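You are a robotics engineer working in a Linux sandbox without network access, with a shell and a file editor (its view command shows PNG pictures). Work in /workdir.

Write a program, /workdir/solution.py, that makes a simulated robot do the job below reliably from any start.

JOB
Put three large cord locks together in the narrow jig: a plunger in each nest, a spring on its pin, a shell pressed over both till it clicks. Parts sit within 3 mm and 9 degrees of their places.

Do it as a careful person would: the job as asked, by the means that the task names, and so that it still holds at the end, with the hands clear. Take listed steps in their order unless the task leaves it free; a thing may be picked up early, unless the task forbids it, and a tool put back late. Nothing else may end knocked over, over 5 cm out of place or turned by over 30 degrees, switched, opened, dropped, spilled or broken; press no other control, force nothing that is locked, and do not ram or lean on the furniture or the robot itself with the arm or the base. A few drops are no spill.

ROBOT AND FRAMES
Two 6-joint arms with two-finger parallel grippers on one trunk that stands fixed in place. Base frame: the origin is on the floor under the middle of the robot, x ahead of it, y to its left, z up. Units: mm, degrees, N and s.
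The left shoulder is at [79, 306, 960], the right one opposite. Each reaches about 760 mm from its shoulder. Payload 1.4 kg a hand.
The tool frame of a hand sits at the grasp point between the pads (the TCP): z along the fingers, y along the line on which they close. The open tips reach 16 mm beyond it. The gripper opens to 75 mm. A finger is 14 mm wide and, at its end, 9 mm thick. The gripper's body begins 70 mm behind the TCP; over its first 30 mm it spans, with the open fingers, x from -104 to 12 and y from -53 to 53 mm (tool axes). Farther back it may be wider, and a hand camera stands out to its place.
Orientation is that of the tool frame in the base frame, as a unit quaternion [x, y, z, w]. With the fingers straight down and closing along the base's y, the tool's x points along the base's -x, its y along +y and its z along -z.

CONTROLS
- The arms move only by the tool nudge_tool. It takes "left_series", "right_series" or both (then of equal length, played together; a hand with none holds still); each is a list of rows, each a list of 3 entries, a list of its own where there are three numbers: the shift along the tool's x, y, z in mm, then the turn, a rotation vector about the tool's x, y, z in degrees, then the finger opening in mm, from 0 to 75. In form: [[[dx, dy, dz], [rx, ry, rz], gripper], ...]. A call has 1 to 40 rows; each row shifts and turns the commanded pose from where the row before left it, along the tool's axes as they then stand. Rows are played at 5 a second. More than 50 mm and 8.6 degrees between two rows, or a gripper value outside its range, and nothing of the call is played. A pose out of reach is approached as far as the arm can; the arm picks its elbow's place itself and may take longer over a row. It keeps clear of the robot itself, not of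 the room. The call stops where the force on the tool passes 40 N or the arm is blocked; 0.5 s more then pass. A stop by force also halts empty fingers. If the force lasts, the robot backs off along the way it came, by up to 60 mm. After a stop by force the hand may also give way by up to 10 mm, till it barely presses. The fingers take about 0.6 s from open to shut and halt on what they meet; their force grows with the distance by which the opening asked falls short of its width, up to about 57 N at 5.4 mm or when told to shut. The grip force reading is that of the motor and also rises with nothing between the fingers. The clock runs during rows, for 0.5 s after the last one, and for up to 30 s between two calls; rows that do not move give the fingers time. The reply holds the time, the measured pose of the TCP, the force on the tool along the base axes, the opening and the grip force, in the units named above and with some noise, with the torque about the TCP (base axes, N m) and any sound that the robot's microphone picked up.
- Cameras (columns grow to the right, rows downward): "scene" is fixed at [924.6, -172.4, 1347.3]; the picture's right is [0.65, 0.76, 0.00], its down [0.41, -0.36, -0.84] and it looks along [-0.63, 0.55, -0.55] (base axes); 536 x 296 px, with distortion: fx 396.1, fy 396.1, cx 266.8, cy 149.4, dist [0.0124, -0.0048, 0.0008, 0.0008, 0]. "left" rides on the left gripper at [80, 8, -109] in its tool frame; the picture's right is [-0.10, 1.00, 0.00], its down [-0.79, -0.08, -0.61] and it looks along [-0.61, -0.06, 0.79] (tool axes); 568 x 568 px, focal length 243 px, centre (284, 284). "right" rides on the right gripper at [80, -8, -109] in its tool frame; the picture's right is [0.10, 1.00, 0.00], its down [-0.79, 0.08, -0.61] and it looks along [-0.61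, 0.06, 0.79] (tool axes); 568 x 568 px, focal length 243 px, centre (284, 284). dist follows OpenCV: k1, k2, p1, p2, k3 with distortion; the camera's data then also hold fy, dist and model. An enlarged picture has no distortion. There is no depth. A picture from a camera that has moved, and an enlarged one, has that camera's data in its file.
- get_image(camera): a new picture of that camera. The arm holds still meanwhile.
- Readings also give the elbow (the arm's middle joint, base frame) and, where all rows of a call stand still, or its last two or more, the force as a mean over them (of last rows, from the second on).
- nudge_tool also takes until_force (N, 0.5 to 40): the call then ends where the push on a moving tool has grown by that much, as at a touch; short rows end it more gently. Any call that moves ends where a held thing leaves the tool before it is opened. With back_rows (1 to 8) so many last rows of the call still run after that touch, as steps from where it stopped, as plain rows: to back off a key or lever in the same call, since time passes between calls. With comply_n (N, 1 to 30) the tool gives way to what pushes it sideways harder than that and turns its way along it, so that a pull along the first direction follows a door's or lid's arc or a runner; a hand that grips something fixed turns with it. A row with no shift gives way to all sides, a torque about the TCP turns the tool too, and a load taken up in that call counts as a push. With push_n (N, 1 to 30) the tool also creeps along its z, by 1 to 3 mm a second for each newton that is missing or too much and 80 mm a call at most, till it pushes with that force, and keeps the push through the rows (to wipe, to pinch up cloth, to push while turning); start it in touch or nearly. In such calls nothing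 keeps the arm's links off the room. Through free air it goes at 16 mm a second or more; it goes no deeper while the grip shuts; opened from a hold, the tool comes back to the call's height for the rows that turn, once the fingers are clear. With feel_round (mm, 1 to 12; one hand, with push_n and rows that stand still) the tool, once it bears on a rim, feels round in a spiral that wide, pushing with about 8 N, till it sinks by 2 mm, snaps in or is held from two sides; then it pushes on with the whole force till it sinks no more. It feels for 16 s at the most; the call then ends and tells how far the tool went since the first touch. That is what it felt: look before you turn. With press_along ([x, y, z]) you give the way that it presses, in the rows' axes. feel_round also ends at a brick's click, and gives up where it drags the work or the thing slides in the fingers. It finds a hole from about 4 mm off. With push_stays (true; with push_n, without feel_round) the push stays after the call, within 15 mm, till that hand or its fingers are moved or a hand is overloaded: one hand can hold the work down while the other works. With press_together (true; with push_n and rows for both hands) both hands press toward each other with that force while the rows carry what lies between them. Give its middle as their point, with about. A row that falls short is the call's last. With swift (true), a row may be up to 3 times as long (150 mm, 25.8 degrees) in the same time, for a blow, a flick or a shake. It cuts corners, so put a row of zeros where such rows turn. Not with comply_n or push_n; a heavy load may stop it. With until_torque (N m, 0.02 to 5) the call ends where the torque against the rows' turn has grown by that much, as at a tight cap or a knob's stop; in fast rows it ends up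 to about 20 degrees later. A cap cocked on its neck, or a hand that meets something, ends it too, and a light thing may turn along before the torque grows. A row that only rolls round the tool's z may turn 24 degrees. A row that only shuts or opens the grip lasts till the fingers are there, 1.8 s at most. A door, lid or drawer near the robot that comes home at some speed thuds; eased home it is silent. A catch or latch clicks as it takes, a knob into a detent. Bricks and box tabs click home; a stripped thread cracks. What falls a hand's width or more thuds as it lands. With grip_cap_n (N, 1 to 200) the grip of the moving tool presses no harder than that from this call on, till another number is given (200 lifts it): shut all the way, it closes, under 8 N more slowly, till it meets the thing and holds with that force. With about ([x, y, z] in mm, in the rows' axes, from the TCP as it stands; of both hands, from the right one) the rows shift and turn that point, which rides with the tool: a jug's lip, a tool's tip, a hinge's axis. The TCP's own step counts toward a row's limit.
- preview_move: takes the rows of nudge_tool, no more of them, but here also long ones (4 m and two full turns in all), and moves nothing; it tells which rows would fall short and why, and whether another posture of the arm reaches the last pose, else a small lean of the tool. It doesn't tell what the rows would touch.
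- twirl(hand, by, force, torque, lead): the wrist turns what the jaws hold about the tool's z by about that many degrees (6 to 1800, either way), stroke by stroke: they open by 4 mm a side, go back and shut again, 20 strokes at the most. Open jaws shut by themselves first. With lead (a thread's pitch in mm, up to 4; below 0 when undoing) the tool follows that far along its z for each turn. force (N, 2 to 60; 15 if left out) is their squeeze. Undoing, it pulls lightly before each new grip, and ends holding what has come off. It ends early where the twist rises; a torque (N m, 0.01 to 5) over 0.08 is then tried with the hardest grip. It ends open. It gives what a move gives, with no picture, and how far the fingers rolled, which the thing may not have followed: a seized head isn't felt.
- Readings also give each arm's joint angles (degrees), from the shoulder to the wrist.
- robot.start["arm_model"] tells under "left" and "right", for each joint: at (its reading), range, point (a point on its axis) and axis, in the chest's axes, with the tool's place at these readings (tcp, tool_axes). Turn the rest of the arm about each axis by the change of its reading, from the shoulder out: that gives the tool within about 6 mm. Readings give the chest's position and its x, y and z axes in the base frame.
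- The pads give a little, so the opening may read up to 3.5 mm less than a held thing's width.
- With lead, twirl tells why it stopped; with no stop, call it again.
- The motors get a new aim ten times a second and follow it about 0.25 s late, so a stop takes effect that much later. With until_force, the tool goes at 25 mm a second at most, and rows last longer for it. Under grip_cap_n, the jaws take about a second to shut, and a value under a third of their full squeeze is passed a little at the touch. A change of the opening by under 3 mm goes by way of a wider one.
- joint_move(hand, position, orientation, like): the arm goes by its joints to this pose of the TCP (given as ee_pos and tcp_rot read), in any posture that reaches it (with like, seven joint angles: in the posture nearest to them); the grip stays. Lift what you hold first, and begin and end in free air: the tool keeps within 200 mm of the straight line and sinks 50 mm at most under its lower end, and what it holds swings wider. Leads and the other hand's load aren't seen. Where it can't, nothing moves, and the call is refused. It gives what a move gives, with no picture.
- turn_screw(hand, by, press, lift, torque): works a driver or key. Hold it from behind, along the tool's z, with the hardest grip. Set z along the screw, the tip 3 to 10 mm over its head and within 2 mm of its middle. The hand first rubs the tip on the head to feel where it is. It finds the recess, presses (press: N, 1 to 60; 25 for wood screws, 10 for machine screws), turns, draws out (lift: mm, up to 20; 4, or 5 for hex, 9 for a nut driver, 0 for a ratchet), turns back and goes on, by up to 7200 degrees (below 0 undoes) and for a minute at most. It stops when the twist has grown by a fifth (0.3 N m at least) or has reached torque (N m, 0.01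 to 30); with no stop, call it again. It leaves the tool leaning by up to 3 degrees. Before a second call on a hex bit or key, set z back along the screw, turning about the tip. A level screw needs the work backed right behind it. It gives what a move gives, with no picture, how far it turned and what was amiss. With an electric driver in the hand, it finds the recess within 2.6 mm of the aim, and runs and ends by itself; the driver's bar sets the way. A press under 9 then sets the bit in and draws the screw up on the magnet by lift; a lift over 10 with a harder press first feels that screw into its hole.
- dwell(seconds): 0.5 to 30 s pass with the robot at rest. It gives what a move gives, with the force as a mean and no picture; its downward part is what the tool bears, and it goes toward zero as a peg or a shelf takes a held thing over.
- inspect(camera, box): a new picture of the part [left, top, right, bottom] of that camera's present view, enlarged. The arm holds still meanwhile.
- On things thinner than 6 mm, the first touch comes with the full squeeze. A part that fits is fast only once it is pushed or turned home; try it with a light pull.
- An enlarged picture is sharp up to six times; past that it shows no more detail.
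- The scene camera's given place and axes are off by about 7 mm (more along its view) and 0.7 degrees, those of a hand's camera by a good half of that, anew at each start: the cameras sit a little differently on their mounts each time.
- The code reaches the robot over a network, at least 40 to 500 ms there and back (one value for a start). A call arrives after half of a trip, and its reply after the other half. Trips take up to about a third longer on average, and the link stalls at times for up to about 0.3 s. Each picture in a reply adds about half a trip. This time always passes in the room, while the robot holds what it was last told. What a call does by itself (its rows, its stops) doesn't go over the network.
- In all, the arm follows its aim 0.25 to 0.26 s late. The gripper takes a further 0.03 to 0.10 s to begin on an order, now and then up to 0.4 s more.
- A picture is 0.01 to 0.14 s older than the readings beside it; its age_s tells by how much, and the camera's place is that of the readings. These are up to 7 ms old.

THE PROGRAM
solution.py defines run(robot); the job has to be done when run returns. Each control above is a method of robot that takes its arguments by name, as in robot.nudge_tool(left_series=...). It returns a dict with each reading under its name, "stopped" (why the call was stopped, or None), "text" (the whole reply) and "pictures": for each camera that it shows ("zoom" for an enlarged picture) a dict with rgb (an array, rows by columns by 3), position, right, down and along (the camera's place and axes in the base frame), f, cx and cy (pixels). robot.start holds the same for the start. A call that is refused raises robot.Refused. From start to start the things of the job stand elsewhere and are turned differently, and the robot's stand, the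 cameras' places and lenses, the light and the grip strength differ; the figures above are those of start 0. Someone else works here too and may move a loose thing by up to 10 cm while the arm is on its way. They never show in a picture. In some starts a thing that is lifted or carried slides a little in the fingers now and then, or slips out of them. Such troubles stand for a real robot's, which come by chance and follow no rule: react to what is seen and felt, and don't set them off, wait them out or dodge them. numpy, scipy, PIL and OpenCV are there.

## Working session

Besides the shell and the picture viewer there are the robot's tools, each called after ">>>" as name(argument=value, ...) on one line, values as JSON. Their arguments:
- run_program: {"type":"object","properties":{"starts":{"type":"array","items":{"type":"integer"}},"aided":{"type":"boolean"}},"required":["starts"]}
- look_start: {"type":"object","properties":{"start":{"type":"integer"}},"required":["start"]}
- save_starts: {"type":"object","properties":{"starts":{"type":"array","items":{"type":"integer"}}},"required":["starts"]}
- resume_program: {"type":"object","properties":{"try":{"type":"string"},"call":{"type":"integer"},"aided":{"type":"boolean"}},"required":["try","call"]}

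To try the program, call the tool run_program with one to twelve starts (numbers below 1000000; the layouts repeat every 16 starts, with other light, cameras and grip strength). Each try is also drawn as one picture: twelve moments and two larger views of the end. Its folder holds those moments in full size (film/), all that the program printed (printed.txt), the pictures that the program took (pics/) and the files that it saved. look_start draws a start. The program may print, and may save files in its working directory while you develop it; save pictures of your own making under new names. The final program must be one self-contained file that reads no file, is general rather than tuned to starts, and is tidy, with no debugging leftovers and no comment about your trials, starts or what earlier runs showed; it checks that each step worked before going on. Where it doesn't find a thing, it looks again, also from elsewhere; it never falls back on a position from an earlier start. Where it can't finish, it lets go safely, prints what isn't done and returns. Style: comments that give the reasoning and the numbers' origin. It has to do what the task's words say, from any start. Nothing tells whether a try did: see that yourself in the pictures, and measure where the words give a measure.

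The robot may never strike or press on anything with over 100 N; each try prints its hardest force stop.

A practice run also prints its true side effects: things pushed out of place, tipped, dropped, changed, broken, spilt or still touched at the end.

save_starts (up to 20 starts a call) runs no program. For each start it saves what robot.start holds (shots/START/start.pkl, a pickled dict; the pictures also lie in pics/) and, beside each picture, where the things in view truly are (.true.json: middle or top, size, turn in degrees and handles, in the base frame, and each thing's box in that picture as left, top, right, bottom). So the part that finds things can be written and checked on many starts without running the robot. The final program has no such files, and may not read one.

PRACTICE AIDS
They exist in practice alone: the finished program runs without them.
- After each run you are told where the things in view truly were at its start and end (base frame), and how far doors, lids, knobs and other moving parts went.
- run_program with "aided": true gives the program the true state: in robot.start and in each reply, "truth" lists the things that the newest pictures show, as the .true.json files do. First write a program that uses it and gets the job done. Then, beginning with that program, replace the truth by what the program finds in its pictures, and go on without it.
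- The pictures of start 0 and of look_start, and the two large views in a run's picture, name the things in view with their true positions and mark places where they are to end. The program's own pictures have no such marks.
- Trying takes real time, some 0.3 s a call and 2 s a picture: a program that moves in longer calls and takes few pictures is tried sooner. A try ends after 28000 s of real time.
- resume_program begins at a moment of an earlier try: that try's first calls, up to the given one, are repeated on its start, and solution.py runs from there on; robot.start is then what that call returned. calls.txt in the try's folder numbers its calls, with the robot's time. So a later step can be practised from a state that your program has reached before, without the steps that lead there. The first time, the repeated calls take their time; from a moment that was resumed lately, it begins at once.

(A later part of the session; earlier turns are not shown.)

```bash
cd /workdir/dev; cat p91_*.py
```

```text
# ----------------------------------------------------------------------------
# The robot's picture of its work place. All poses are reckoned from the jig's.
# ----------------------------------------------------------------------------
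NESTS = range(3)


def miss(goal, actual, point=(0, 0, 0)):
    """How far a point (mm) and the turn (degrees) are off, in the goal's axes."""
    D = inv(goal) @ actual
    return np.r_[apply(D, point) - point, rotvec(D[:3, :3]) / DEG]


class Bench:
    def __init__(self, robot):
        self.arms = [Arm(robot, hand) for hand in ('left', 'right')]
        self.scene = Camera(robot, 'scene', Node(View(robot.start['pictures']['scene']).read))
        self.furniture = [Node(np.eye(4), block(*b)) for b in (CROSS_BAR, MAST)]
        self.blockers = self.furniture + [n for arm in self.arms for n in (arm.body, arm.limbs)]
        for camera in (self.scene, *(arm.camera for arm in self.arms)):
            camera.blockers = camera.whole.blockers = self.blockers
        self.jig = self.board = self.leaflet = None
        self.parts = []
        self.ghosts = []                      # parts that a closer look did not bear out
        self.unsure = set()                   # nests whose content is in doubt
        self.served = set()                   # the kinds and nests for which a part has been brought
        self.stale = True                     # something loose may lie elsewhere by now

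    def survey(self):
        """Set up the cameras and find the jig, the board and the leaflet."""
        for arm in self.arms:
            arm.calibrate()
            self.turn_aside(arm)
        if not any(self.find_jig(view, span) for view, span in self.overviews()):
            raise Mishap('the jig was not found')
        self.anchor()
        # The leaflet stands somewhere behind the jig, facing it.
        self.leaflet = Node(self.jig.T @ shift(0, 190, 0), LEAFLET)
        found = [Node(self.jig.T, block(*SIDEBOARD)), Node(self.jig.T @ NEXT_LEAFLET, LEAFLET), self.leaflet]
        self.furniture += found
        self.blockers += found
        slide_fit(self.scene.look(), self.leaflet, 90, 24, self.things)
        self.leaflet.reset(self.leaflet.T, None)

    @staticmethod
    def turn_aside(arm, share=1.0):
        """Swing the drawn-in arm outward, or a share of that way: this is safe before the room is known."""
        arm.follow(joint_line(arm.chain, arm.q, PARKED[arm.hand] * [share, 1, 1, 1, 1, 1], 35))

    def overviews(self):
        """Wide pictures, one after the other, each with how many mm a place in it may be off."""
        yield self.scene.look(), 30
        for arm in self.arms:
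            self.turn_aside(arm, -0.2)
            view = arm.look()
            self.turn_aside(arm)
            yield view, 90

    def find_jig(self, overview, span):
        """The brown board stands out best. The jig is about 138 mm behind it."""
        green, brown, _ = colours(overview.rgb)
        for guess in slab_guesses(overview, brown, green, TABLE + BOARD_TOP, (110, 64), 3):
            view, found = self.scene.look(guess[:3, 3] + TABLE * Z, 140 + span), []
            for turn in HALF_TURN:
                board = Node(shift(0, 0, TABLE) @ guess @ pose(turn), BOARD)
                support = slide_fit(view, board, span, 8)
                jig = Node(board.T @ shift(0, 138, 0), JIG_PLAIN)
                found.append((support + slide_fit(view, jig, 1.5 * span, 10, [board]), board, jig))
            support, board, jig = max(found, key=lambda f: f[0])
            if support > 1.3:
                self.board, self.jig = board, jig
                return True
        return False

    def anchor(self):
        """Settle the scene camera, the jig and the board together; from then on they are given."""
        cam, jig, board = self.scene.node, self.jig, self.board
        cam.reset(cam.local, spread(8, 0.8))
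        jig.shape = JIG
        views = [self.scene.look(T[:3, 3], 70) for T in (jig.T, board.T)]
        pairs = [(v, b) for v in views for b in (board, jig)]
        fit(pairs, blurs=(4, 3, 2, 1))
        jig.reset(jig.local, None)
        fit(pairs, blurs=(2, 1))
        for node in (cam, board):
            node.reset(node.local, None)

    def track(self):
        """Follow the board and the leaflet: they stand loose, so they may be moved or pushed."""
        whole, close = self.scene.look(), self.scene.look(self.board.T[:3, 3], 130)
        for view, thing, span, usual in ((whole, self.leaflet, 125, 0.55), (whole, self.board, 125, 0.55),
                                         (close, self.board, 6, 1.0)):
            probe, T = Probe(view, thing, self.things, 4, 4.0), thing.T
            if probe.n > 0.3 * probe.whole and probe.support() < usual:
                if slide_fit(view, thing, span, span / 4, self.things) > max(probe.support() + 0.1, 0.7):
                    self.stale |= norm(gap(thing.T, T)[:3]) > 6
                    T = thing.T
                thing.reset(T, None)

    # --- What is where ------------------------------------------------------
    @property
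    def things(self):
        return [self.jig, self.board, *self.parts]

    def loose(self, kind):
        return [p for p in self.parts if p.kind is kind and p.nest is None]

    def seated(self, kind, nest):
        return next((p for p in self.parts if p.kind is kind and p.nest == nest), None)

    def seat(self, kind, nest):
        """Where a part belongs: the spring and the shell go by the plunger, which has a little play."""
        plunger = None if kind is PLUNGER else self.seated(PLUNGER, nest)
        if plunger:
            return plunger.T @ shift(0, 0, kind.seat - PLUNGER.seat)
        return self.jig.T @ shift((nest - 1) * NEST_PITCH, 0, kind.seat)

    def nests_near(self, point, margin):
        x, y, _ = apply(inv(self.jig.T), point)
        return {n for n in NESTS if max(abs(x - (n - 1) * NEST_PITCH) - MOUTH[0], abs(y) - MOUTH[1]) < margin}

    def levels(self, point, margin, lying=False):
        """The heights of the surfaces that lie within a margin of being under a point."""
        # No part can lie in a holder or a nest, but their narrow walls look like a lying spring.
        if lying and (self.nests_near(point, 4)
                      or any(outside(prism(self.board.T, *h[:2], (0, 99)), point) < 1 for h in BOARD_HOLDERS)):
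            return []
        found, covered = [], False
        for thing, half, top in ((self.board, (110, 64), BOARD_TOP), (self.jig, (105, 26), NEST_FLOOR)):
            beyond = (np.abs(apply(inv(thing.T), point)[:2]) - half).max()
            found += [TABLE + top] * bool(beyond < margin)
            covered |= beyond < -margin
        return found + [TABLE] * (not covered)

    def allowed(self, points):
        """Where on the table a part of this job may lie."""
        return ((outside(prism(self.jig.T, *WORK, (0, 99)), points) < 0)
                & (outside(leaflet_prism(self.leaflet.T, 8), points * [1, 1, 0] + TABLE * Z) > 0))

    def space(self, without=(), nest=None, extra=()):
        """The obstacles. Fingertips may come as close to the parts in `nest` as to the jig."""
        J, B = self.jig.T, self.board.T
        parts = [p for p in self.parts if p not in without and p.parent is None] + list(extra)
        floors = [prism(J, *MAT, (0, 0)), prism(B, (-110, 110), (-64, 64), (0, BOARD_TOP)),
                  prism(J, (-105, 105), (-26, 26), (0, NEST_FLOOR)), prism(J, (-128, 128), (-12, 12), (0, 6))]
        floors += [prism(J @ shift((n - 1) * NEST_PITCH, 0, 0), *np.outer(NEST_HALF, (-1, 1)), (0, NEST_RIM))
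                   for n in NESTS]
        floors += [prism_round(p) for p in parts if nest is not None and p.nest == nest]
        others = [prism_round(p) for p in parts if nest is None or p.nest != nest]
        others += [prism(B, *holder) for holder in BOARD_HOLDERS]
        # What was not measured closely gets a margin.
        others += [leaflet_prism(self.leaflet.T, 12), leaflet_prism(J @ NEXT_LEAFLET, 12), prism(J, *SIDEBOARD, 15),
                   prism(J, *NEXT_PLACE, 5), prism(np.eye(4), *CROSS_BAR, 10)]
        return Space(floors, others)

    def spots(self, step, inset):
        return apply(self.jig.T, grid(*[np.arange(low + inset, high - inset, step) for low, high in WORK], [1.0]))

    def free_spots(self):
        """A dozen places on the mat, well apart, where a part can be set down in the scene camera's sight."""
        spots = self.spots(15, 50)
        room = self.space().gaps(spots)[:, 1:].min(1)
        seen = self.scene.whole.inside(self.scene.whole.project(spots), 12) & ~hidden(
            spots, self.scene.node.T[:3, 3], [self.jig, self.board, *self.furniture])
        merit = np.minimum(room, 90) - 30 * ~seen - 0.05 * np.linalg.norm(spots - self.jig.T[:3, 3], axis=1)
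        spots, merit = spots[room > 33], merit[room > 33]
        return [spots[k] - Z for k in peaks(spots, merit, 70, 12)]

    # --- Getting about ------------------------------------------------------
    def park(self, but=None):
        for arm in self.arms:
            if arm is not but and np.abs(arm.q - PARKED[arm.hand]).max() > 5 * DEG:
                self.drive(arm, PARKED[arm.hand])

    def travel(self, arm, q):
        """Go to joint readings, with the other arm out of the way."""
        self.park(but=arm)
        self.drive(arm, q)

    def drive(self, arm, q):
        # A part may stand anywhere unseen: on the board it is 37 mm high.
        space = Space([], [*self.space().planes, prism(self.jig.T, *MAT, (0, 33))])
        run_up = RUN_UP * np.sign(q[0] - arm.q[0])
        path = route(arm, q - run_up, space, next((p for p in self.parts if p.parent is arm.tool), None))
        if path is None:
            raise Mishap(f'no clear way was found for the {arm.hand} arm')
        arm.follow([*path, q - run_up, q - run_up / 2, q])
        if norm(gap(arm.chain.forward(q), arm.read)[:3]) > 20:
            raise Mishap(f'the {arm.hand} arm did not get there')

    def vantage(self, target, arms, merit):
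        """Bring a hand's camera to where it looks down on a point past its fingers. merit(eye) rates a place."""
        options, space = [], self.space()
        for arm in arms:
            toward = heading(arm.chain.points[0] - target)
            views = grid([230, 290, 370, 470, 580], [28, 40, 52], [-70, -45, -20, 0, 20, 45, 70])
            tools = []
            for far, slant, side in views:
                R = rot(Z * (toward + side * DEG)) @ rot(Y * slant * DEG)
                tool = R @ rot(X * np.pi) @ rot(Y * 12 * DEG)
                tools.append(pose(tool, target + far * R[:, 2] - tool @ arm.given_mount[:3, 3]))
            q, room = arm.chain.inverse(np.array(tools))
            clear = np.minimum(space.hand(np.array(tools), hand_balls(60), 40).min(0), space.links(arm.chain, q))
            for k in np.nonzero((room > 6 * DEG) & (q[:, 2] > 40 * DEG) & (clear > 35))[0]:
                eye = apply(tools[k], arm.given_mount[:3, 3])
                # A place that this arm has looked from before has less to add.
                used = sum(np.abs(q[k] - before).max() < 8 * DEG for before in arm.lookouts)
                options.append((merit(eye) - views[k] @ [1 / 300, 0, 0] - abs(views[k, 2]) / 400 - 0.3 * used
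                                - 0.2 * (not arm.error.places), arm, q[k]))
        if not options:
            raise Mishap('no place was found to look from')
        _, arm, q = max(options, key=lambda o: o[0])
        arm.lookouts.append(q)
        self.travel(arm, q)
        self.fix(arm)
        return arm

    def fix(self, arm):
        """Find the hand's true pose from a whole picture of the jig and the board."""
        # Before the first fix the readings may be 6 degrees off, later under 2.
        wide_deg, tries = (2, 1) if arm.error.places else (7, 3)
        support = register(arm.look(), arm.tool, [self.jig, self.board], wide_deg, self.parts, tries)
        arm.sync()
        return support

    def locate(self, arm, views, seek, bodies=(), others=None):
        """Fit a hand by the jig and the board in its own view and by its fingers in the scene camera's.

        Then fit the bodies in both. Returns the support for each view and body.
        """
        own, scene = views
        sights = [(own, self.jig, seek), (own, self.board, seek), (scene, arm.body, 1.5 * seek)]
        sights += [(view, body, seek) for body in bodies for view in (scene, own)]
        seen = dict(zip((s[:2] for s in sights), observe(sights, others or self.things)))
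        arm.cross_checked = seen[scene, arm.body] and (seen[own, self.jig] or seen[own, self.board])
        return seen

    def introduce(self, arm):
        """An arm does no fine work before its readings have been checked against the jig."""
        for x in (0, 80, -80):
            if not arm.error.places:
                self.vantage(apply(self.jig.T, [x, -70, 0]), [arm], lambda eye: 0.0)
        if not arm.error.places:
            raise Mishap(f'the {arm.hand} hand did not find the jig')

    # --- Taking stock -------------------------------------------------------
    def complete(self):
        return all(sum(p.kind is kind and p.doubt < 5 for p in self.parts) >= len(NESTS) for kind in KINDS)

    def note(self, view, sure):
        """Forget the loose parts that a view shows to be gone, and add those that are new in it.

        The list `sure` gathers the parts that need no second check.
        """
        for part in [p for p in self.parts if p not in sure and (p.nest is None or p.kind is not SPRING)]:
            trial, near = Part(part.kind, part.T, spread(1, 2)), view.frozen().crop(part.T[:3, 3], 30)
            others = [t for t in self.things if t is not part]
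            fit([(near, trial)], others, (3, 2, 1), 3.0)
            share = judge(near, trial, others)[0]
            if share is not None and share > 0.8:
                sure.append(part)
            elif share is not None and share < 0.55:
                if part.nest is None:
                    self.parts.remove(part)
                elif not self.seated(SHELL, part.nest) or part.kind is SHELL:
                    self.unsure.add(part.nest)
        for part in find_parts(view, self.allowed, self.levels, self.parts, [self.jig, self.board]):
            part.doubt += 3 * sum(g.kind is part.kind and norm(g.T[:3, 3] - part.T[:3, 3]) < 6 for g in self.ghosts)
            nests = self.nests_near(part.T[:3, 3], 2)
            self.unsure |= nests
            self.parts += [] if nests else [part]
            sure += [part] if part.doubt < 1.2 else []
        for kind in KINDS:
            ranked = sorted((p for p in self.parts if p.kind is kind), key=lambda p: p.doubt)
            self.parts = [p for p in self.parts if p not in ranked[len(NESTS):] or p.doubt < 1.5]

    def review(self, looks):
        """Find the loose parts with the scene camera and then, while some are missing, with the hands."""
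        self.park()
        self.track()
        spots = self.spots(10, 0)
        spots = spots[self.allowed(spots)]
        spots[:, 2] = [self.levels(s, 0)[0] + 4 for s in spots]

        def shown(view):
            return view.inside(view.project(spots)) & ~view.blocked(spots, self.things)

        seen, sure = shown(self.scene.whole), [p for p in self.parts if p.parent is not None]
        self.note(self.scene.scan(np.r_[spots[seen], spots[seen] + 30 * Z], 3.0), sure)
        self.stale = False
        # A spring is easily missed against the jig and the board, and most parts lie near them.
        nearness = np.exp(-(np.linalg.norm(spots - apply(self.jig.T, [0, -60, 0]), axis=1) / 220) ** 2)
        chance = nearness * np.where(seen, 0.04 + 0.2 * (self.space().gaps(spots)[:, 1:3].min(1) < 20), 1)
        close = np.linalg.norm(spots[:, None] - spots[None, ::3], axis=2) < 100
        for _ in range(looks):
            if self.complete() or self.unsure:
                return
            k = (chance @ close).argmax()
            near = close[:, k]
            arm = self.vantage(spots[::3][k], self.arms, lambda eye: 3 * np.average(
                ~hidden(spots[near], eye, [*self.things, self.leaflet]), weights=chance[near]))
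            if arm.error.places:
                whole = arm.camera.whole
                view = arm.camera.scan(spots[near & whole.inside(whole.project(spots))], 3.2)
                self.note(view, sure)
                chance[shown(view)] *= 0.15
                chance[near] *= 0.4
            self.introduce(arm)

    def examine(self, nest, arm=None):
        """See what a nest holds, and whether that sits right: from where an arm is, or from a good place."""
        middle = self.jig.T @ [(nest - 1) * NEST_PITCH, 0, SPRING.seat, 1]
        middle, before = middle[:3], {kind: self.seated(kind, nest) for kind in KINDS}
        others = [t for t in self.things if t not in before.values()]
        placed = arm is None
        if placed:
            # Heights show best from low down and across the jig.
            arm = self.vantage(middle, self.arms, lambda eye: abs(unit(eye - middle) @ self.jig.T[:3, 1])
                               - 3 * hidden(middle[None], eye, [*others, self.leaflet])[0])
        own, _ = views = arm.look(middle, 45), self.scene.look(middle, 40)
        if not self.locate(arm, views, 2)[own, self.jig]:
            raise Mishap(f'nest {nest + 1} was not seen clearly')
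        found = []
        for kind in (SHELL, PLUNGER):
            seat = self.jig.T @ shift((nest - 1) * NEST_PITCH, 0, kind.seat)
            share, T = seek_in_plane(views, kind, shift(0, 0, 4) @ seat, seat, 8, 24, others)
            if share > 0.66:
                found.append(Part(kind, T, spread(1, 2)))
                self.locate(arm, views, 0, found, others)
                off = miss(seat, found[0].T)
                found[0].clicked = bool(before[kind] and before[kind].clicked)
                # Till it has clicked, the spring holds the shell 1.5 mm higher.
                found[0].home = off[2] < (0.75 if kind is SHELL and not found[0].clicked else 1.4) and norm(off[3:]) < 6
                break
        if found and found[0].kind is SHELL:
            # It hides the other two, which were checked as it came down.
            found += [before[k] for k in (PLUNGER, SPRING) if before[k]]
        elif found and found[0].home and (SPRING, nest) in self.served:
            shows = spring_shows(own, found[0], others)
            if shows is None and not placed:
                return self.examine(nest)
            if shows or shows is None and before[SPRING]:
                found.append(Part(SPRING, found[0].T @ shift(0, 0, SPRING.seat - PLUNGER.seat), None))
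                found[1].home = True
        for part in found:
            part.nest = nest
        self.parts = others[2:] + found
        self.unsure.discard(nest)
        self.stale |= any(part and not self.seated(kind, nest) for kind, part in before.items())
```

```bash
cd /workdir/dev; cat p92_*.py
```

```text
# ----------------------------------------------------------------------------
# Taking and placing.
# ----------------------------------------------------------------------------
# Where a part pauses on its way down: mm over its place, and how far its lower end may be off there
# (x, y, z in mm, then degrees). Just before it enters, the limits are about half of what the chamfers
# take up. Once it is in, only its height counts. No step is long enough to press hard if it is blocked.
ANY = np.inf
STAGES = {
    PLUNGER: [(10.0, (1.5, 1.2, 1.5, 2.0, 2.5, 2.0)), (1.0, (3.0, 3.0, 3.2, 8, 8, 8))],
    SPRING: [(12.3, (1.2, 1.2, 1.5, 3.0, 3.0, ANY)), (SPRING.drop, (2.5, 2.5, 2.0, 12, 12, ANY))],
    SHELL: [(27.4, (1.5, 1.2, 1.5, 2.0, 2.5, 1.5)), (19.0, (2.5, 2.0, 2.5, 4, 4, 3)),
            (11.5, (ANY, ANY, 2.0, ANY, ANY, ANY)), (4.0, (ANY, ANY, 3.0, ANY, ANY, ANY))],
}
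# Where to try, in mm outward and sideways. A spring finds its pin from 1.3 mm off; a shell finds its
# plunger from 0.9 mm across the jig and 2.5 mm along it. A blocked hand gives way outward by itself.
SEARCH = (0, 0), (-0.7, 0), (0.7, 0), (0, 0), (0, -1.2), (0, 1.2), (-1.6, 0), (1.6, 0)
# A shell clicks at 4 to 8 N.
PUSHES = 10, 16, 22


def lowest(T, shape):
    return apply(T, shape.corners)[:, 2].min()


def highest(T, shape):
    return apply(T, shape.corners)[:, 2].max()


class Job:
    def __init__(self, robot):
        self.bench = Bench(robot)
        self.order = [(kind, nest) for nest in NESTS for kind in KINDS]
        self.setbacks = collections.Counter()    # by nest
        self.nest = self.planner = None       # of the present step
        self.arm = self.held = None           # the arm at work, and the part in its hand
        self.hold = None                      # where that part was when the fingers shut, if it has kept to that
        self.offers = 0                       # how often that part has been brought to its nest
        self.failed = []                      # grasps that came to nothing: the arm and the tool's pose

    # --- Guiding the hand by eye --------------------------------------------
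    def watch(self, bodies, shaken=False):
        """Look with the hand's camera and the scene camera, and fit the hand and these bodies anew.

        Returns the hand's view. `shaken` allows for a carry since the last look.
        """
        bench, arm, held = self.bench, self.arm, self.held
        if held and arm.empty:
            raise Mishap(f'the {held.kind.name} is no longer in the hand')
        middle = np.mean([apply(arm.tool.T, FINGER_TIP * Z)] + [b.T[:3, 3] for b in bodies], 0)
        own, scene = views = arm.look(middle, 45), bench.scene.look(middle, 40)
        for body in bodies:
            if body is held and held.kind is SPRING and self.hold is not None:
                # Between the fingers too little of it shows to tell its tilt. It only slides along itself.
                cov = spread(0.05, 0.1)
                cov[:3, :3] += np.outer(self.hold[:3, 2], self.hold[:3, 2]) * 2 ** 2
                held.reset(self.hold @ shift(0, 0, miss(self.hold, held.local)[2]), cov)
            elif body is held:
                # It may slide and turn between the pads, but hardly any other way.
                body.loosen(np.array([0.4, 0.03, 0.4]) * (1 + shaken), np.array([0.1, 1.5, 0.1]) * (1 + shaken))
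            else:
                body.loosen([0.15, 0.15, 0.03], [0.3, 0.3, 0.01 if body.kind is SPRING else 0.5])
        seen = bench.locate(arm, views, 2 + 2 * shaken, bodies)
        if held and (support := seen[own, held] or 0) < 0.7:
            share, T = seek_in_plane(views, held.kind, held.T, arm.tool.T, 10, 48,
                                     [t for t in bench.things if t is not held])
            # Against the white leaflet a spring shows poorly wherever it is thought to be.
            if share > max(support + 0.2 * (held.kind is SPRING), 0.6):
                held.reset(inv(arm.tool.T) @ T, spread([1, 0.3, 1], [1, 3, 1]))
                if self.hold is not None and (np.abs(miss(self.hold, held.local)) > (3, 3, 9, 15, 15, ANY)).any():
                    self.hold = None
                seen = bench.locate(arm, views, 0, bodies)
        for body in bodies:
            results = [seen[view, body] for view in views]
            if not any(results) and (body is held or results != [None, None]):
                bench.unsure |= {body.nest} - {None}
                raise Mishap(f'the {body.kind.name} is not where it should be')
        return own

    def approach(self, goal, point, axes, stages, leeway, look):
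        """Bring a point of the hand down in stages to goal(height), and check it by eye at each.

        At the first stage it tries till it is within a leeway across the arm's plane. If it is out of
        bounds at a later one, it goes back up and returns False.
        """
        arm, key = self.arm, stages[:3][-1][0]

        def aim(height):
            return arm.raked(goal(key), point, height - key) if height > key else goal(height)

        def within(height, limits):
            frame = pose(axes(), apply(aim(height), point))
            return np.abs(miss(frame, arm.tool.T @ inv(aim(height)) @ frame) / limits).max() < 1

        top, limits = stages[0]
        for attempt in range(8):
            arm.land(aim(top), point, leeway + (attempt == 0))
            look(0)
            # The joints' jitter is of the order of the limits, so these widen a little with each try.
            more = 1 + 0.12 * attempt
            if within(top, more * np.array(limits)) and abs(arm.aside(aim(top), point)) < more * leeway:
                break
        else:
            raise Mishap('the hand did not get to its place')
        for stage, (height, limits) in enumerate(stages[1:], 1):
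            arm.descend(lambda above: aim(height + above), point)
            look(stage)
            if not within(height, limits):
                arm.rise(top - height)
                return False
        return True

    def hover(self, tool, least):
        """Travel to at least so high over a pose, and as high as it takes to be 8 mm clear of all."""
        bench, arm = self.bench, self.arm
        tools = np.array([shift(0, 0, least + more) @ tool for more in range(0, 50, 5)])
        clear = bench.space().hand(tools, hand_balls(round(arm.opening))).min(0)
        goal = tools[np.where(arm.chain.inverse(tools)[1] > 2 * DEG, clear, -99).argmax()]
        way = gap(goal, arm.tool.T)
        if norm(way[:2]) > 10 or not -10 < way[2] < 15 or norm(way[3:]) > 10 * DEG:
            bench.travel(arm, arm.joints(goal))
            bench.fix(arm)

    # --- Taking ---------------------------------------------------------------
    def grudge(self, arm, part, tools):
        """Further costs for grasps: where one has failed, other parts and other grasps go first."""
        costs = np.zeros(len(tools))
        for other, T in self.failed:
            if norm(apply(T, FINGER_TIP * Z) - part.T[:3, 3]) < 25:
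                costs += 1 + 3 * (other is arm) * ((tools[:, :3, :3] * T[:3, :3]).sum((1, 2)) > 1 + 2 * np.cos(20 * DEG))
        return costs

    def confirm(self, part):
        """Identify a loose part anew, from close by and from two sides."""
        bench, arm = self.bench, self.arm
        bench.track()
        views = arm.look(part.T[:3, 3], 55), bench.scene.look(part.T[:3, 3], 40)
        bench.locate(arm, views, 4)
        arm.sync()
        shown = [p.n / max(p.whole, 1) for p in (Probe(view, part, bench.things, 2, 3.0) for view in views)]
        if max(shown) < 0.4:
            raise Mishap(f'the {part.kind.name} is hidden from both cameras')
        bench.parts.remove(part)
        found = identify(views[::1 if shown[0] > 0.7 * shown[1] else -1], part.T[:3, 3],
                         [SPRING] if part.kind is SPRING else [PLUNGER, SHELL], bench.levels, bench.things)
        if found is None:
            bench.ghosts.append(part)
            bench.stale = True
            raise Mishap(f'the {part.kind.name} does not lie where it was seen')
        bench.parts.append(found)
        observe([(view, found, 0) for view in views], bench.things)
        return found

    def reach_for(self, grasp):
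        """Bring the open hand over a part. Returns how far the fingertips are to go below its top."""
        part, self.arm = grasp.part, grasp.arm
        self.bench.introduce(self.arm)
        tool = part.T @ grasp.grip
        space = self.bench.space(without=[part], nest=part.nest)
        for play in (6.0, 4.5, grasp.play) if grasp.stroke is None else [grasp.play]:
            self.arm.opening = min(grasp.span + 2 * play, 75)
            if (space.hand(tool[None], hand_balls(grasp.span, play))[:, 0]
                    >= np.minimum(space.hand(tool[None], hand_balls(grasp.span, grasp.play))[:, 0], 4) - 0.01).all():
                break
        depth = highest(part.T, part.shape) - lowest(tool, finger_shape(self.arm.opening)) + 1.5
        self.hover(tool, depth + 20)
        return depth

    def fetch(self, kind, nest):
        """Take up a part for this step: a loose one, or the one that does not sit right in the nest."""
        bench, part = self.bench, self.bench.seated(kind, nest)
        if not part and not any(p.doubt < 5 for p in bench.loose(kind)):
            bench.review(8)
            if bench.unsure:
                return
        parts = [part] if part else bench.loose(kind)
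        if not parts:
            raise Mishap(f'no {kind.name} was found')
        self.planner = Planner(bench, kind, nest)
        if not part and self.planner.last.min() > 3 * REGRASP and (blocker := self.planner.blocker()):
            # This one is taken first, if only to be set down elsewhere.
            parts, kind = [blocker], blocker.kind
            self.planner = Planner(bench, kind, nest, parts)
        grasp = self.planner.grasp(parts, self.grudge)
        if grasp is None:
            bench.stale = True
            raise Mishap(f'no way was found to take a {kind.name}')
        attempt = grasp.arm, grasp.part.T @ grasp.grip
        try:
            self.reach_for(grasp)
            if not part:
                part = self.confirm(grasp.part)
                plan = self.planner.grasp([part], self.grudge) if part.kind is kind and not bench.stale else None
                if plan is None or plan.cost > grasp.cost + 2 + 8 * (len(parts) == 1):
                    return
                grasp = plan
            self.take(grasp)
        except Mishap:
            self.failed.append(attempt)
            bench.unsure |= {grasp.part.nest} - {None}
            raise

    def take(self, grasp):
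        arm, part, kind = grasp.arm, grasp.part, grasp.part.kind
        depth = self.reach_for(grasp)

        def goal(height):
            return shift(0, 0, height) @ part.T @ grasp.grip

        # The pads have 10 mm to catch the part with; a spring is only 5 wide.
        slack, play = 1.5 if kind is SPRING else 2.0, (arm.opening - grasp.span) / 2
        stages = [(depth + 2, (2.5, max(play - 2, 1), 2.5, 4, 5, 4)), (0, (slack, 1.8, 1.5, 3, 4, 3))]
        if not any(self.approach(goal, 12 * Z, lambda: goal(0)[:3, :3], stages, min(0.3 * play, 1.0),
                                 lambda stage: self.watch([part])) for _ in range(4)):
            raise Mishap(f'the fingers did not get round the {kind.name}')
        if grasp.stroke is not None:
            self.bench.stale = True
            # A millimetre too deep makes 3 to 4 N.
            arm.slide(Z * (goal(0)[2, 3] - arm.tool.T[2, 3] - 1))
            arm.slide(grasp.stroke)
            arm.rise(20)
            return
        before = inv(arm.tool.T) @ part.T
        arm.grip(0)
        if arm.empty or arm.width > (grasp.span if grasp.rough else grasp.width) + 1.5:
            raise Mishap(f'the grip is not as wide as the {kind.name}')
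        # The pads centre the part and square it up.
        if arm.width < grasp.width + 1.5:
            across = before[:3, :3] @ grasp.axis
            before = pose(swing(across, Y * np.sign(across[1])) @ before[:3, :3], before[:3, 3])
        before[1, 3] = 0
        part.parent, self.held, self.offers = arm.tool, part, 0
        part.reset(before, spread([1.0, 0.2, 1.0], [1.0, 3.0, 1.0]) * (9 if grasp.rough else 1))
        self.hold = None if grasp.rough else before
        if kind is SHELL and part.nest is not None and (
                part.clicked or miss(self.bench.seat(kind, part.nest), part.T)[2] < 4):
            self.press()
        else:
            part.nest, part.home = None, False
            arm.rise(depth + 12)
            self.watch([part], True)

    # --- Placing --------------------------------------------------------------
    def deliver(self):
        """Put the held part in its nest. If that cannot be done with this hold, set it down for another."""
        wanted = (self.held.kind, self.nest) in self.next_steps() and self.nest not in self.bench.unsure
        self.offers += 1
        if self.offers > 6:
            self.put_away()
            return
        target, final = self.planner.target(self.arm, self.held, 0 if wanted and self.offers <= 3 else np.inf)
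        if final:
            self.insert(target)
        else:
            self.set_down(target)

    def lower(self, place, stages, leeway, below=()):
        """Carry the held part to place() and bring it down there in stages.

        If it comes to rest on the way, the eyes may be a little off: the next tries are round about.
        """
        bench, arm, part, first = self.bench, self.arm, self.held, self.held.local

        def goal(height):
            return shift(offset + height * Z) @ place() @ inv(part.local)

        def look(stage):
            view = self.watch([part] if stage else [*below, part], stage is None)
            if norm(miss(first, part.local)[3:]) > 9:
                raise Mishap(f'the {part.kind.name} has turned in the fingers')
            if part.kind is SHELL and below and not stage:
                if spring_shows(view, below[0], [t for t in bench.things if t is not below[0]]) is False:
                    bench.unsure.add(self.nest)
                    raise Mishap('the spring is not on its pin')

        offset = np.zeros(3)
        self.hover(goal(0), stages[0][0] + 14)
        look(None)
        out = unit((place()[:3, 3] - arm.chain.points[0]) * [1, 1, 0])
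        if part.kind is not SPRING:
            out = bench.jig.T[:3, 1] * np.copysign(1, bench.jig.T[:3, 1] @ out)
        for outward, sideways in SEARCH:
            offset = outward * out + sideways * np.cross(Z, out)
            foot = apply(inv(goal(0)), place()[:3, 3] + offset - part.kind.height(place()[:3, :3]) * Z)
            if self.approach(goal, foot, lambda: bench.jig.T[:3, :3], stages, leeway, look):
                return
        raise Mishap(f'the {part.kind.name} did not go in')

    def insert(self, target):
        bench, part, kind, nest = self.bench, self.held, self.held.kind, self.nest
        twin = inv(bench.seat(kind, nest)) @ target
        bench.served.add((kind, nest))
        self.lower(lambda: bench.seat(kind, nest) @ twin, STAGES[kind], 0.45,
                   [] if kind is PLUNGER else [bench.seated(PLUNGER, nest)])
        part.nest = nest
        if kind is SHELL:
            self.press()
        else:
            self.let_go()
            bench.examine(nest, self.arm)

    def press(self):
        """Push the held shell down, harder step by step till it clicks, and let go."""
        arm, shell = self.arm, self.held
        arm.sounds.clear()
        arm.slide(-Z * max(miss(self.bench.seat(SHELL, shell.nest), shell.T)[2] - 1.5, 0))
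        push = 0
        for harder in PUSHES:
            if not shell.clicked and arm.load < PUSHES[-1] or not push:
                arm.bear_down(push, harder)
                push = harder
                shell.clicked |= any(word in sound for sound in arm.sounds for word in ('snap', 'click'))
        arm.bear_down(push, 0)
        self.let_go()
        self.bench.examine(shell.nest, arm)

    def set_down(self, target):
        part = self.held
        self.lower(lambda: target, [(5.0, (8, 8, 2.0, 3, 3, ANY))], 5.0)
        self.arm.slide(-Z * (lowest(part.T, part.shape) - TABLE - 0.3))
        self.let_go()
        self.confirm(part)

    def put_away(self):
        """Set down by touch what the hand holds, as it is, on the nearest free spot."""
        bench, arm = self.bench, self.arm
        base, tip = arm.chain.points[0], apply(arm.tool.T, FINGER_TIP * Z)
        tools = []
        for spot in bench.free_spots():
            turn = screw(Z, tip, heading(spot - base) - heading(tip - base))
            tools.append(shift(spot + 6 * Z - tip) @ turn @ arm.tool.T)
        tools = np.array(tools)
        costs = tool_costs(arm, tools, round(arm.width + 1), bench.space(), bench.scene.node.T[:3, 3], 1.0)
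        self.hover(tools[costs.argmin()], 40)
        while arm.load < TOUCH and lowest(arm.tool.T, finger_shape(arm.width)) > TABLE + 4:
            arm.slide(-2.5 * Z)
        self.let_go()
        bench.stale = True

    def let_go(self):
        arm, part = self.arm, self.held
        T = part.T
        self.bench.unsure |= {part.nest} - {None}
        part.parent = self.held = None
        part.reset(T, spread(1, 3))
        arm.grip(arm.width + 9)
        arm.rise(highest(T, part.shape) - lowest(arm.tool.T, finger_shape(arm.width)) + 14)

    # --- The whole job --------------------------------------------------------
    def recover(self):
        """Get the hand into free air after a mishap, and find out whether it still holds its part."""
        bench, arm, part = self.bench, self.arm, self.held
        if arm is None:
            return
        if part and part.nest is not None:
            self.let_go()
        elif not part and not arm.empty:
            arm.grip(arm.width + 6)
        arm.rise(max(TABLE + 60 - lowest(arm.tool.T, finger_shape(arm.width)), 0) + 15 * (part is not None))
        if self.held and arm.empty:
            bench.parts.remove(part)
            bench.unsure |= bench.nests_near(part.T[:3, 3], 30)
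            bench.stale, self.held = True, None
        elif self.held:
            self.offers += 1
            if self.offers <= 6:
                bench.fix(arm)
                self.watch([part], True)

    def undone(self):
        return [step for step in self.order if not (self.bench.seated(*step) and self.bench.seated(*step).home)]

    def next_steps(self):
        """The first open step of each nest, in order. A nest that keeps giving trouble waits, then is given up."""
        firsts = {}
        for kind, nest in self.undone():
            firsts.setdefault(nest, (kind, nest))
        return sorted((step for step in firsts.values() if self.setbacks[step[1]] < 20),
                      key=lambda step: self.setbacks[step[1]] // 5)

    def advance(self):
        """Do the next thing that is due. Returns False if there is none."""
        bench = self.bench
        if bench.leaflet is None:
            if self.setbacks[None] >= 3:
                return False
            bench.survey()
            self.order = best_order(bench)
        elif self.held:
            self.deliver()
        elif bench.unsure:
            bench.examine(min(bench.unsure))
        elif bench.stale:
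            bench.review(4)
        elif self.next_steps():
            kind, self.nest = self.next_steps()[0]
            self.fetch(kind, self.nest)
        else:
            return False
        return True

    def work(self):
        troubled = checked = False
        for _ in range(200):
            try:
                if troubled:
                    self.recover()
                troubled = False
                if not self.advance():
                    if checked:
                        return
                    self.bench.stale = checked = True
            except Exception as trouble:
                print('Setback:', trouble)
                troubled = True
                self.setbacks[self.nest] += 1
                if sum(self.setbacks.values()) > 60:
                    return

    def finish(self):
        """Leave both hands empty and out of the way, and tell what is not done."""
        for step in (self.recover, lambda: self.held and self.put_away(), self.bench.park):
            try:
                step()
            except Exception as trouble:
                print('While clearing away:', trouble)
        for kind, nest in self.undone():
            print(f'Not done: the {kind.name} of nest {nest + 1}.')
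        if not self.undone():
            print('All three cord locks are put together.')


def run(robot):
    job = Job(robot)
    job.work()
    job.finish()
```

```bash
cd /workdir/dev; cat x_rec.py x_exp.py e20.py snap.py; cp -r /workdir/dev /tmp/dev_ctx11_start 2>/dev/null; du -sh /tmp/dev_ctx11_start
```

```text
# ---- development only: record and replay -----------------------------------
import pickle as _pk, os as _os, time as _time, traceback as _tb
class Rec:
    """Records all calls, or replays those of the log `old`."""
    def __init__(s, robot, old=None):
        s.r = robot; s.n = 0; s.t = 0; s.live = robot is not None
        s.Refused = robot.Refused if s.live else type('Refused', (Exception,), {})
        s.k = 0; s.old = old
        if s.live: s.start = robot.start; s.f = open('rec.pkl', 'wb'); _pk.dump(dict(s.start), s.f)
        else: s.f = open(old, 'rb'); s.start = _pk.load(s.f)
    def __getattr__(s, name):
        def call(**k):
            if s.live:
                r = dict(getattr(s.r, name)(**k)); _pk.dump((name, k, r), s.f); s.f.flush()
                if s.f.tell() > 30e6: s.k += 1; s.f = open(f'rec.pkl.{s.k}', 'wb')
            else:
                if not s.f.peek(1) and _os.path.exists(f'{s.old}.{s.k + 1}'): s.k += 1; s.f = open(f'{s.old}.{s.k}', 'rb')
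                try: nm, ko, r = _pk.load(s.f)
                except EOFError: raise SystemExit('end of log')
                if nm != name or k.get('camera') != ko.get('camera') or set(k) != set(ko): raise SystemExit(f'replay diverged at {s.n + 1}: {name} {list(k)} {k.get("camera")} vs {nm} {list(ko)} {ko.get("camera")}')
                k = ko
            s.n += 1; s.t = r.get('time', s.t); s.last = (name, k, r)
            return r
        return call
def showgap(A, B):
    d = gap(A, B); return f'{d[:3].round(1)} {(d[3:] / DEG).round(1)}'
def draw(view, bodies, up=1, gamma=0.7, step=5, crop=None):
    im = (255 * (view.rgb / 255.) ** gamma).astype(np.uint8); im = cv2.resize(im, None, fx=up, fy=up, interpolation=cv2.INTER_CUBIC)
    for b in bodies:
        p = b.shape.probe(view, b, bodies, 4, step)
        if not p.n: continue
        s = p.pull(np.zeros(p.n), 1.0)[1]
        for (u, v), k in zip(getattr(p, 'marks', p.uv), np.resize(s, len(getattr(p, 'marks', p.uv)))):
            cv2.circle(im, (int(round(((u + .5) * up - .5) * 8)), int(round(((v + .5) * up - .5) * 8))), 6, (255, 255, 0) if k > .5 else (255, 0, 0), -1, cv2.LINE_AA, 3)
    if crop is not None: im = im[crop[1] * up:crop[3] * up, crop[0] * up:crop[2] * up]
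    return im
np.set_printoptions(precision=2, suppress=True, linewidth=220)
import builtins as _b
_logf = []; _R = [None]
def print(*a, **k):
    if not _logf: _logf.append(open('log.txt', 'w'))
    _b.print(*a, **k, file=_logf[0]); _logf[0].flush()
    if a and str(a[0]).startswith(('Setback', 'While', 'Not done', 'All three')):
        import sys; e = sys.exc_info()[1]
        if e is not None and not isinstance(e, Mishap): _b.print(_tb.format_exc(), file=_logf[0]); _b.print('BUG', _tb.format_exc()[-400:])
        _b.print(f'[{_R[0].n}]', *a)
    if _os.environ.get('ECHO'): _b.print(*a, **k)
def shot(n, views, bodies):
    ims = [draw(v, bodies, step=6) for v in views]; h = max(i.shape[0] for i in ims)
    ims = [cv2.resize(i[:, 120:416] if i.shape[0] < 400 else i, (h, h), interpolation=cv2.INTER_CUBIC) for i in ims]
    im = np.hstack(ims); cv2.putText(im, str(n), (4, 22), 0, .8, (255, 0, 255), 2)
    cv2.imwrite(f'w{n:04d}.jpg', im[..., ::-1])
def _wrap(owner, name, before=None, after=None):
    g = owner if isinstance(owner, dict) else None
    f = g[name] if g else getattr(owner, name)
    def w(*a, **k):
        ctx = before(*a, **k) if before else None
        t0 = _time.process_time(); r = f(*a, **k)
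        if after: after(r, ctx, _time.process_time() - t0, *a, **k)
        return r
    if g: g[name] = w
    else: setattr(owner, name, w)
_J = [None]; _M = {}
def _nm(b):
    B = _J[0].bench
    return b.kind.name[:2] if isinstance(b, Part) else 'jig' if b is B.jig else 'brd' if b is B.board else 'fng'
def _jig(T):
    return apply(inv(_J[0].bench.jig.T), T[:3, 3]).round(1)
def _part(p):
    return f'{p.kind.name} {_jig(p.T)} up {p.T[2, :3].round(1)} doubt {p.doubt:.1f} nest {p.nest} home {p.home}'
def _obs(r, ctx, t, sights, others=(), **k):
    bodies = list(dict.fromkeys(b for _, b, _ in sights)); views = list(dict.fromkeys(v for v, _, _ in sights))
    arm = _J[0].arm
    print('    obs', _R[0].n, ' '.join(_nm(b) + ('o' if v.size[1] > 400 else 's') + ('-' if x is None else f'{x * 100:.0f}') for (v, b, _), x in zip(sights, r)),
          *[f'| {_nm(b)} {showgap(b.local, b.prior)}' for b in bodies if isinstance(b, Part) and (norm(gap(b.local, b.prior)[:3]) > 0.8 or norm(gap(b.local, b.prior)[3:]) > 2 * DEG)],
          *[f'| tool {showgap(a.tool.T, a.tool.prior)}' for a in _J[0].bench.arms if norm(gap(a.tool.T, a.tool.prior)[:3]) > 1.5])
    if arm is not None and arm.mount.cov is not None and len(views) > 1 and any(not isinstance(b, Part) for b in bodies):
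        los = unit(FINGER_TIP * Z - arm.mount.local[:3, 3]); _M.setdefault(arm, arm.mount.prior[:3, 3]); _logf[0].seek(_logf[0].tell() - 1)
        print(f' m{(arm.mount.local[:3, 3] - _M[arm]) @ los:.1f}{(arm.mount.local[:3, :3] @ arm.camera.node.local[:3, 3]) @ los:+.1f}')
    shot(_R[0].n, sorted(views, key=lambda v: -v.size[1]), bodies)
_wrap(globals(), 'observe', after=_obs)
_wrap(globals(), 'seek_in_plane', after=lambda r, c, t, views, kind, T, frame, *a: print('    seek', kind.name, round(r[0], 2), miss(pose(frame[:3, :3], T[:3, 3]), r[1] @ inv(T) @ pose(frame[:3, :3], T[:3, 3])).round(1), f'cpu {t:.1f}'))
def _spr(r, c, t, view, plunger, others):
    side = unit(np.cross(plunger.T[:3, 2], plunger.T[:3, 3] - view.cam.T[:3, 3])); axis = apply(plunger.T, np.linspace(15.45, 19.64, 9)[:, None] * Z)
    w = view.sample(view.wires(plunger.T).tone[..., 0], view.project(axis + np.array([-1.5, 0, 1.5, -7, -6, 6, 7])[:, None, None] * side)).mean(1) / 100
    print('    spring?', r, w.round(2))
_wrap(globals(), 'spring_shows', after=_spr)
_wrap(globals(), 'best_order', after=lambda r, c, t, b: print('order', [k.name[:2] + str(n) for k, n in r], f'cpu {t:.0f}'))
_wrap(Bench, 'fix', after=lambda r, c, t, s, arm: print('   fix', _R[0].n, arm.hand, round(r, 2)))
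_wrap(Bench, 'survey', after=lambda r, c, t, s: print('survey', _R[0].n, s.jig.T[:3, 3].round(), 'board', _jig(s.board.T), 'leaflet', _jig(s.leaflet.T), f'cpu {t:.0f}'))
_wrap(Bench, 'track', lambda s: (s.board.T, s.leaflet.T), lambda r, c, t, s: [print('   MOVED', n, showgap(b.T, T)) for n, b, T in zip(('board', 'leaflet'), (s.board, s.leaflet), c) if not np.allclose(b.T, T)])
def _note(r, old, t, s, view, sure):
    print('  note', _R[0].n, f'cpu {t:.0f}', 'unsure', s.unsure)
    for p in old:
        if p not in s.parts: print('   gone', _part(p))
    for p in s.parts:
        if p not in old: print('   found', _part(p))
    cv2.imwrite(f'n{_R[0].n:04d}.jpg', draw(view, s.things)[..., ::-1])
_wrap(Bench, 'note', lambda s, v, sure: list(s.parts), _note)
_wrap(Bench, 'review', lambda s, n: print(f'review t={_R[0].t:.0f}'))
_wrap(Bench, 'examine', after=lambda r, c, t, s, nest, arm=None: print('  examine', _R[0].n, nest, [(p.kind.name, p.home, p.clicked, str(miss(s.jig.T @ shift((nest - 1) * NEST_PITCH, 0, p.kind.seat), p.T)[:3].round(1))) for p in s.parts if p.nest == nest]))
def _gr(g, c, t, s, parts, grudge):
    if g is None: return print('  NO GRASP', s.last.min())
    T = g.part.T @ g.grip
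    print(f'  grasp {g.arm.hand} cost {g.cost:.1f} (seat {s.last.min():.1f}) {_jig(g.part.T)} axis {g.axis.round(1)} tilt {np.arccos(-T[2, 2]) / DEG:.0f} rough {g.rough} stroke {g.stroke} cpu {t:.0f}')
_wrap(Planner, 'grasp', after=_gr)
_wrap(Planner, 'target', after=lambda r, c, t, s, arm, part, sc: print(f'  target t={_R[0].t:.0f} final {r[1]} {_jig(r[0])} up {r[0][2, :3].round(1)} tilt {np.arccos(-(r[0] @ inv(part.local))[2, 2]) / DEG:.0f} cpu {t:.0f}'))
_wrap(Job, 'fetch', lambda s, kind, nest: print(f'FETCH {kind.name} {nest} t={_R[0].t:.0f} call {_R[0].n}'))
_wrap(Job, 'confirm', after=lambda r, c, t, s, part: print('  confirm', _R[0].n, _part(r), 'moved', gap(r.T, part.T)[:3].round(1)))
_wrap(Job, 'put_away', lambda s: print('  PUT AWAY'))
_wrap(Arm, 'grip', after=lambda r, c, t, s, o: print('   grip', _R[0].n, round(o, 1), s.width, s.sounds[-1] if s.sounds[-1] != 'None' else ''))
_wrap(Arm, 'bear_down', after=lambda r, c, t, s, a, b: print('   bear', _R[0].n, b, s.force, s.sounds[-1]))
_wrap(Arm, 'slide', after=lambda r, c, t, s, d, p=0: print('   slide', _R[0].n, d.round(1), s.force, s.sounds[-1]))
_ap = Job.approach
def _approach(s, goal, point, axes, stages, leeway, look):
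    arm, key = s.arm, stages[:3][-1][0]
    def lk(stage):
        look(stage); h = stages[stage][0]; A = arm.raked(goal(key), point, h - key) if h > key else goal(h); F = pose(axes(), apply(A, point))
        print(f'   at {h:.1f} miss', miss(F, arm.tool.T @ inv(A) @ F).round(1), f'side {arm.aside(A, point):.1f} F{arm.force[2]:.0f} n{_N[0]}', arm.sounds[-1] if arm.sounds[-1] != 'None' else ''); _N[0] = 0
    _N[0] = 0
    r = _ap(s, goal, point, axes, stages, leeway, lk)
    if not r: print('   BLOCKED')
    return r
Job.approach = _approach
_N = [0]
_wrap(Arm, 'follow', lambda *a, **k: _N.__setitem__(0, _N[0] + 1))
def begin(robot, old=None):
    _R[0] = Rec(robot, old); _J[0] = Job(_R[0]); return _J[0]
class _Enough(BaseException): pass
def limited(job, seconds, setbacks):
    real = Job.advance
    def adv(s):
        if _R[0].t > seconds or sum(s.setbacks.values()) > setbacks: print('LIMIT'); _b.print('LIMIT'); raise _Enough()
        return real(s)
    Job.advance = adv
    try: job.work()
    except _Enough: pass
    job.finish()
    import resource
    print('END', _R[0].n, _R[0].t); _b.print('calls', _R[0].n, 'time', _R[0].t, 'setbacks', dict(job.setbacks), 'MB', resource.getrusage(0).ru_maxrss // 1024, 'cpu', round(_time.process_time()))
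def run(robot, old=None):
    limited(begin(robot, old), 1500, 7)
from env import *
import time
_recs={}
def calls(run):
    if run not in _recs:
        _recs.clear(); _recs[run]=loadrec(run)
    return _recs[run]
class Fake:
    """Gives the recorded replies from call n on, whatever is asked."""
    def __init__(s,run,n): s.start,s.L=calls(run); s.n=n
    def __getattr__(s,name):
        def call(**k):
            nm,ko,r=s.L[s.n]; s.n+=1
            assert ko.get('camera')==k.get('camera'),(s.n,name,k,nm,ko.get('camera'))
            return r
        return call
def _vs(s,d):
    s.__dict__.update(d); s.fields,s.redrawn={},{}
    if 'tone' not in dir(View):
        tone=np.sqrt(s.rgb.astype(np.float32)*255+800); s.tone,s.grey=cv2.GaussianBlur(tone,(0,0),0.7),cv2.GaussianBlur(tone.mean(2),(0,0),0.45)
def snap(f,robot=True):
    run=f.split('/')[-2]; n=int(f.split('/')[-1][:4]); R=Fake(run,n) if robot else None
    class U(pickle.Unpickler):
        def find_class(s,m,name): return globals()[name] if m=='sol' else super().find_class(m,name)
        def persistent_load(s,p): return R if p=='ROBOT' else eval(p,globals())
    View.__setstate__=_vs
    try: job,a,k=U(open(f,'rb')).load()
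    finally: del View.__setstate__
    for arm in job.bench.arms:
        if not hasattr(arm,'idle'): arm.idle=np.zeros(6,bool)
    return job,a,k
def snaps(what,runs='*'): return sorted(f for r in runs.split() for f in glob.glob(f'/workdir/data/{r}*/*_{what}.pkl'))
def tag(f): return f.split('/')[-2].replace('_start','_')+':'+f.split('/')[-1][:4].lstrip('0')
47M	/tmp/dev_ctx11_start
```

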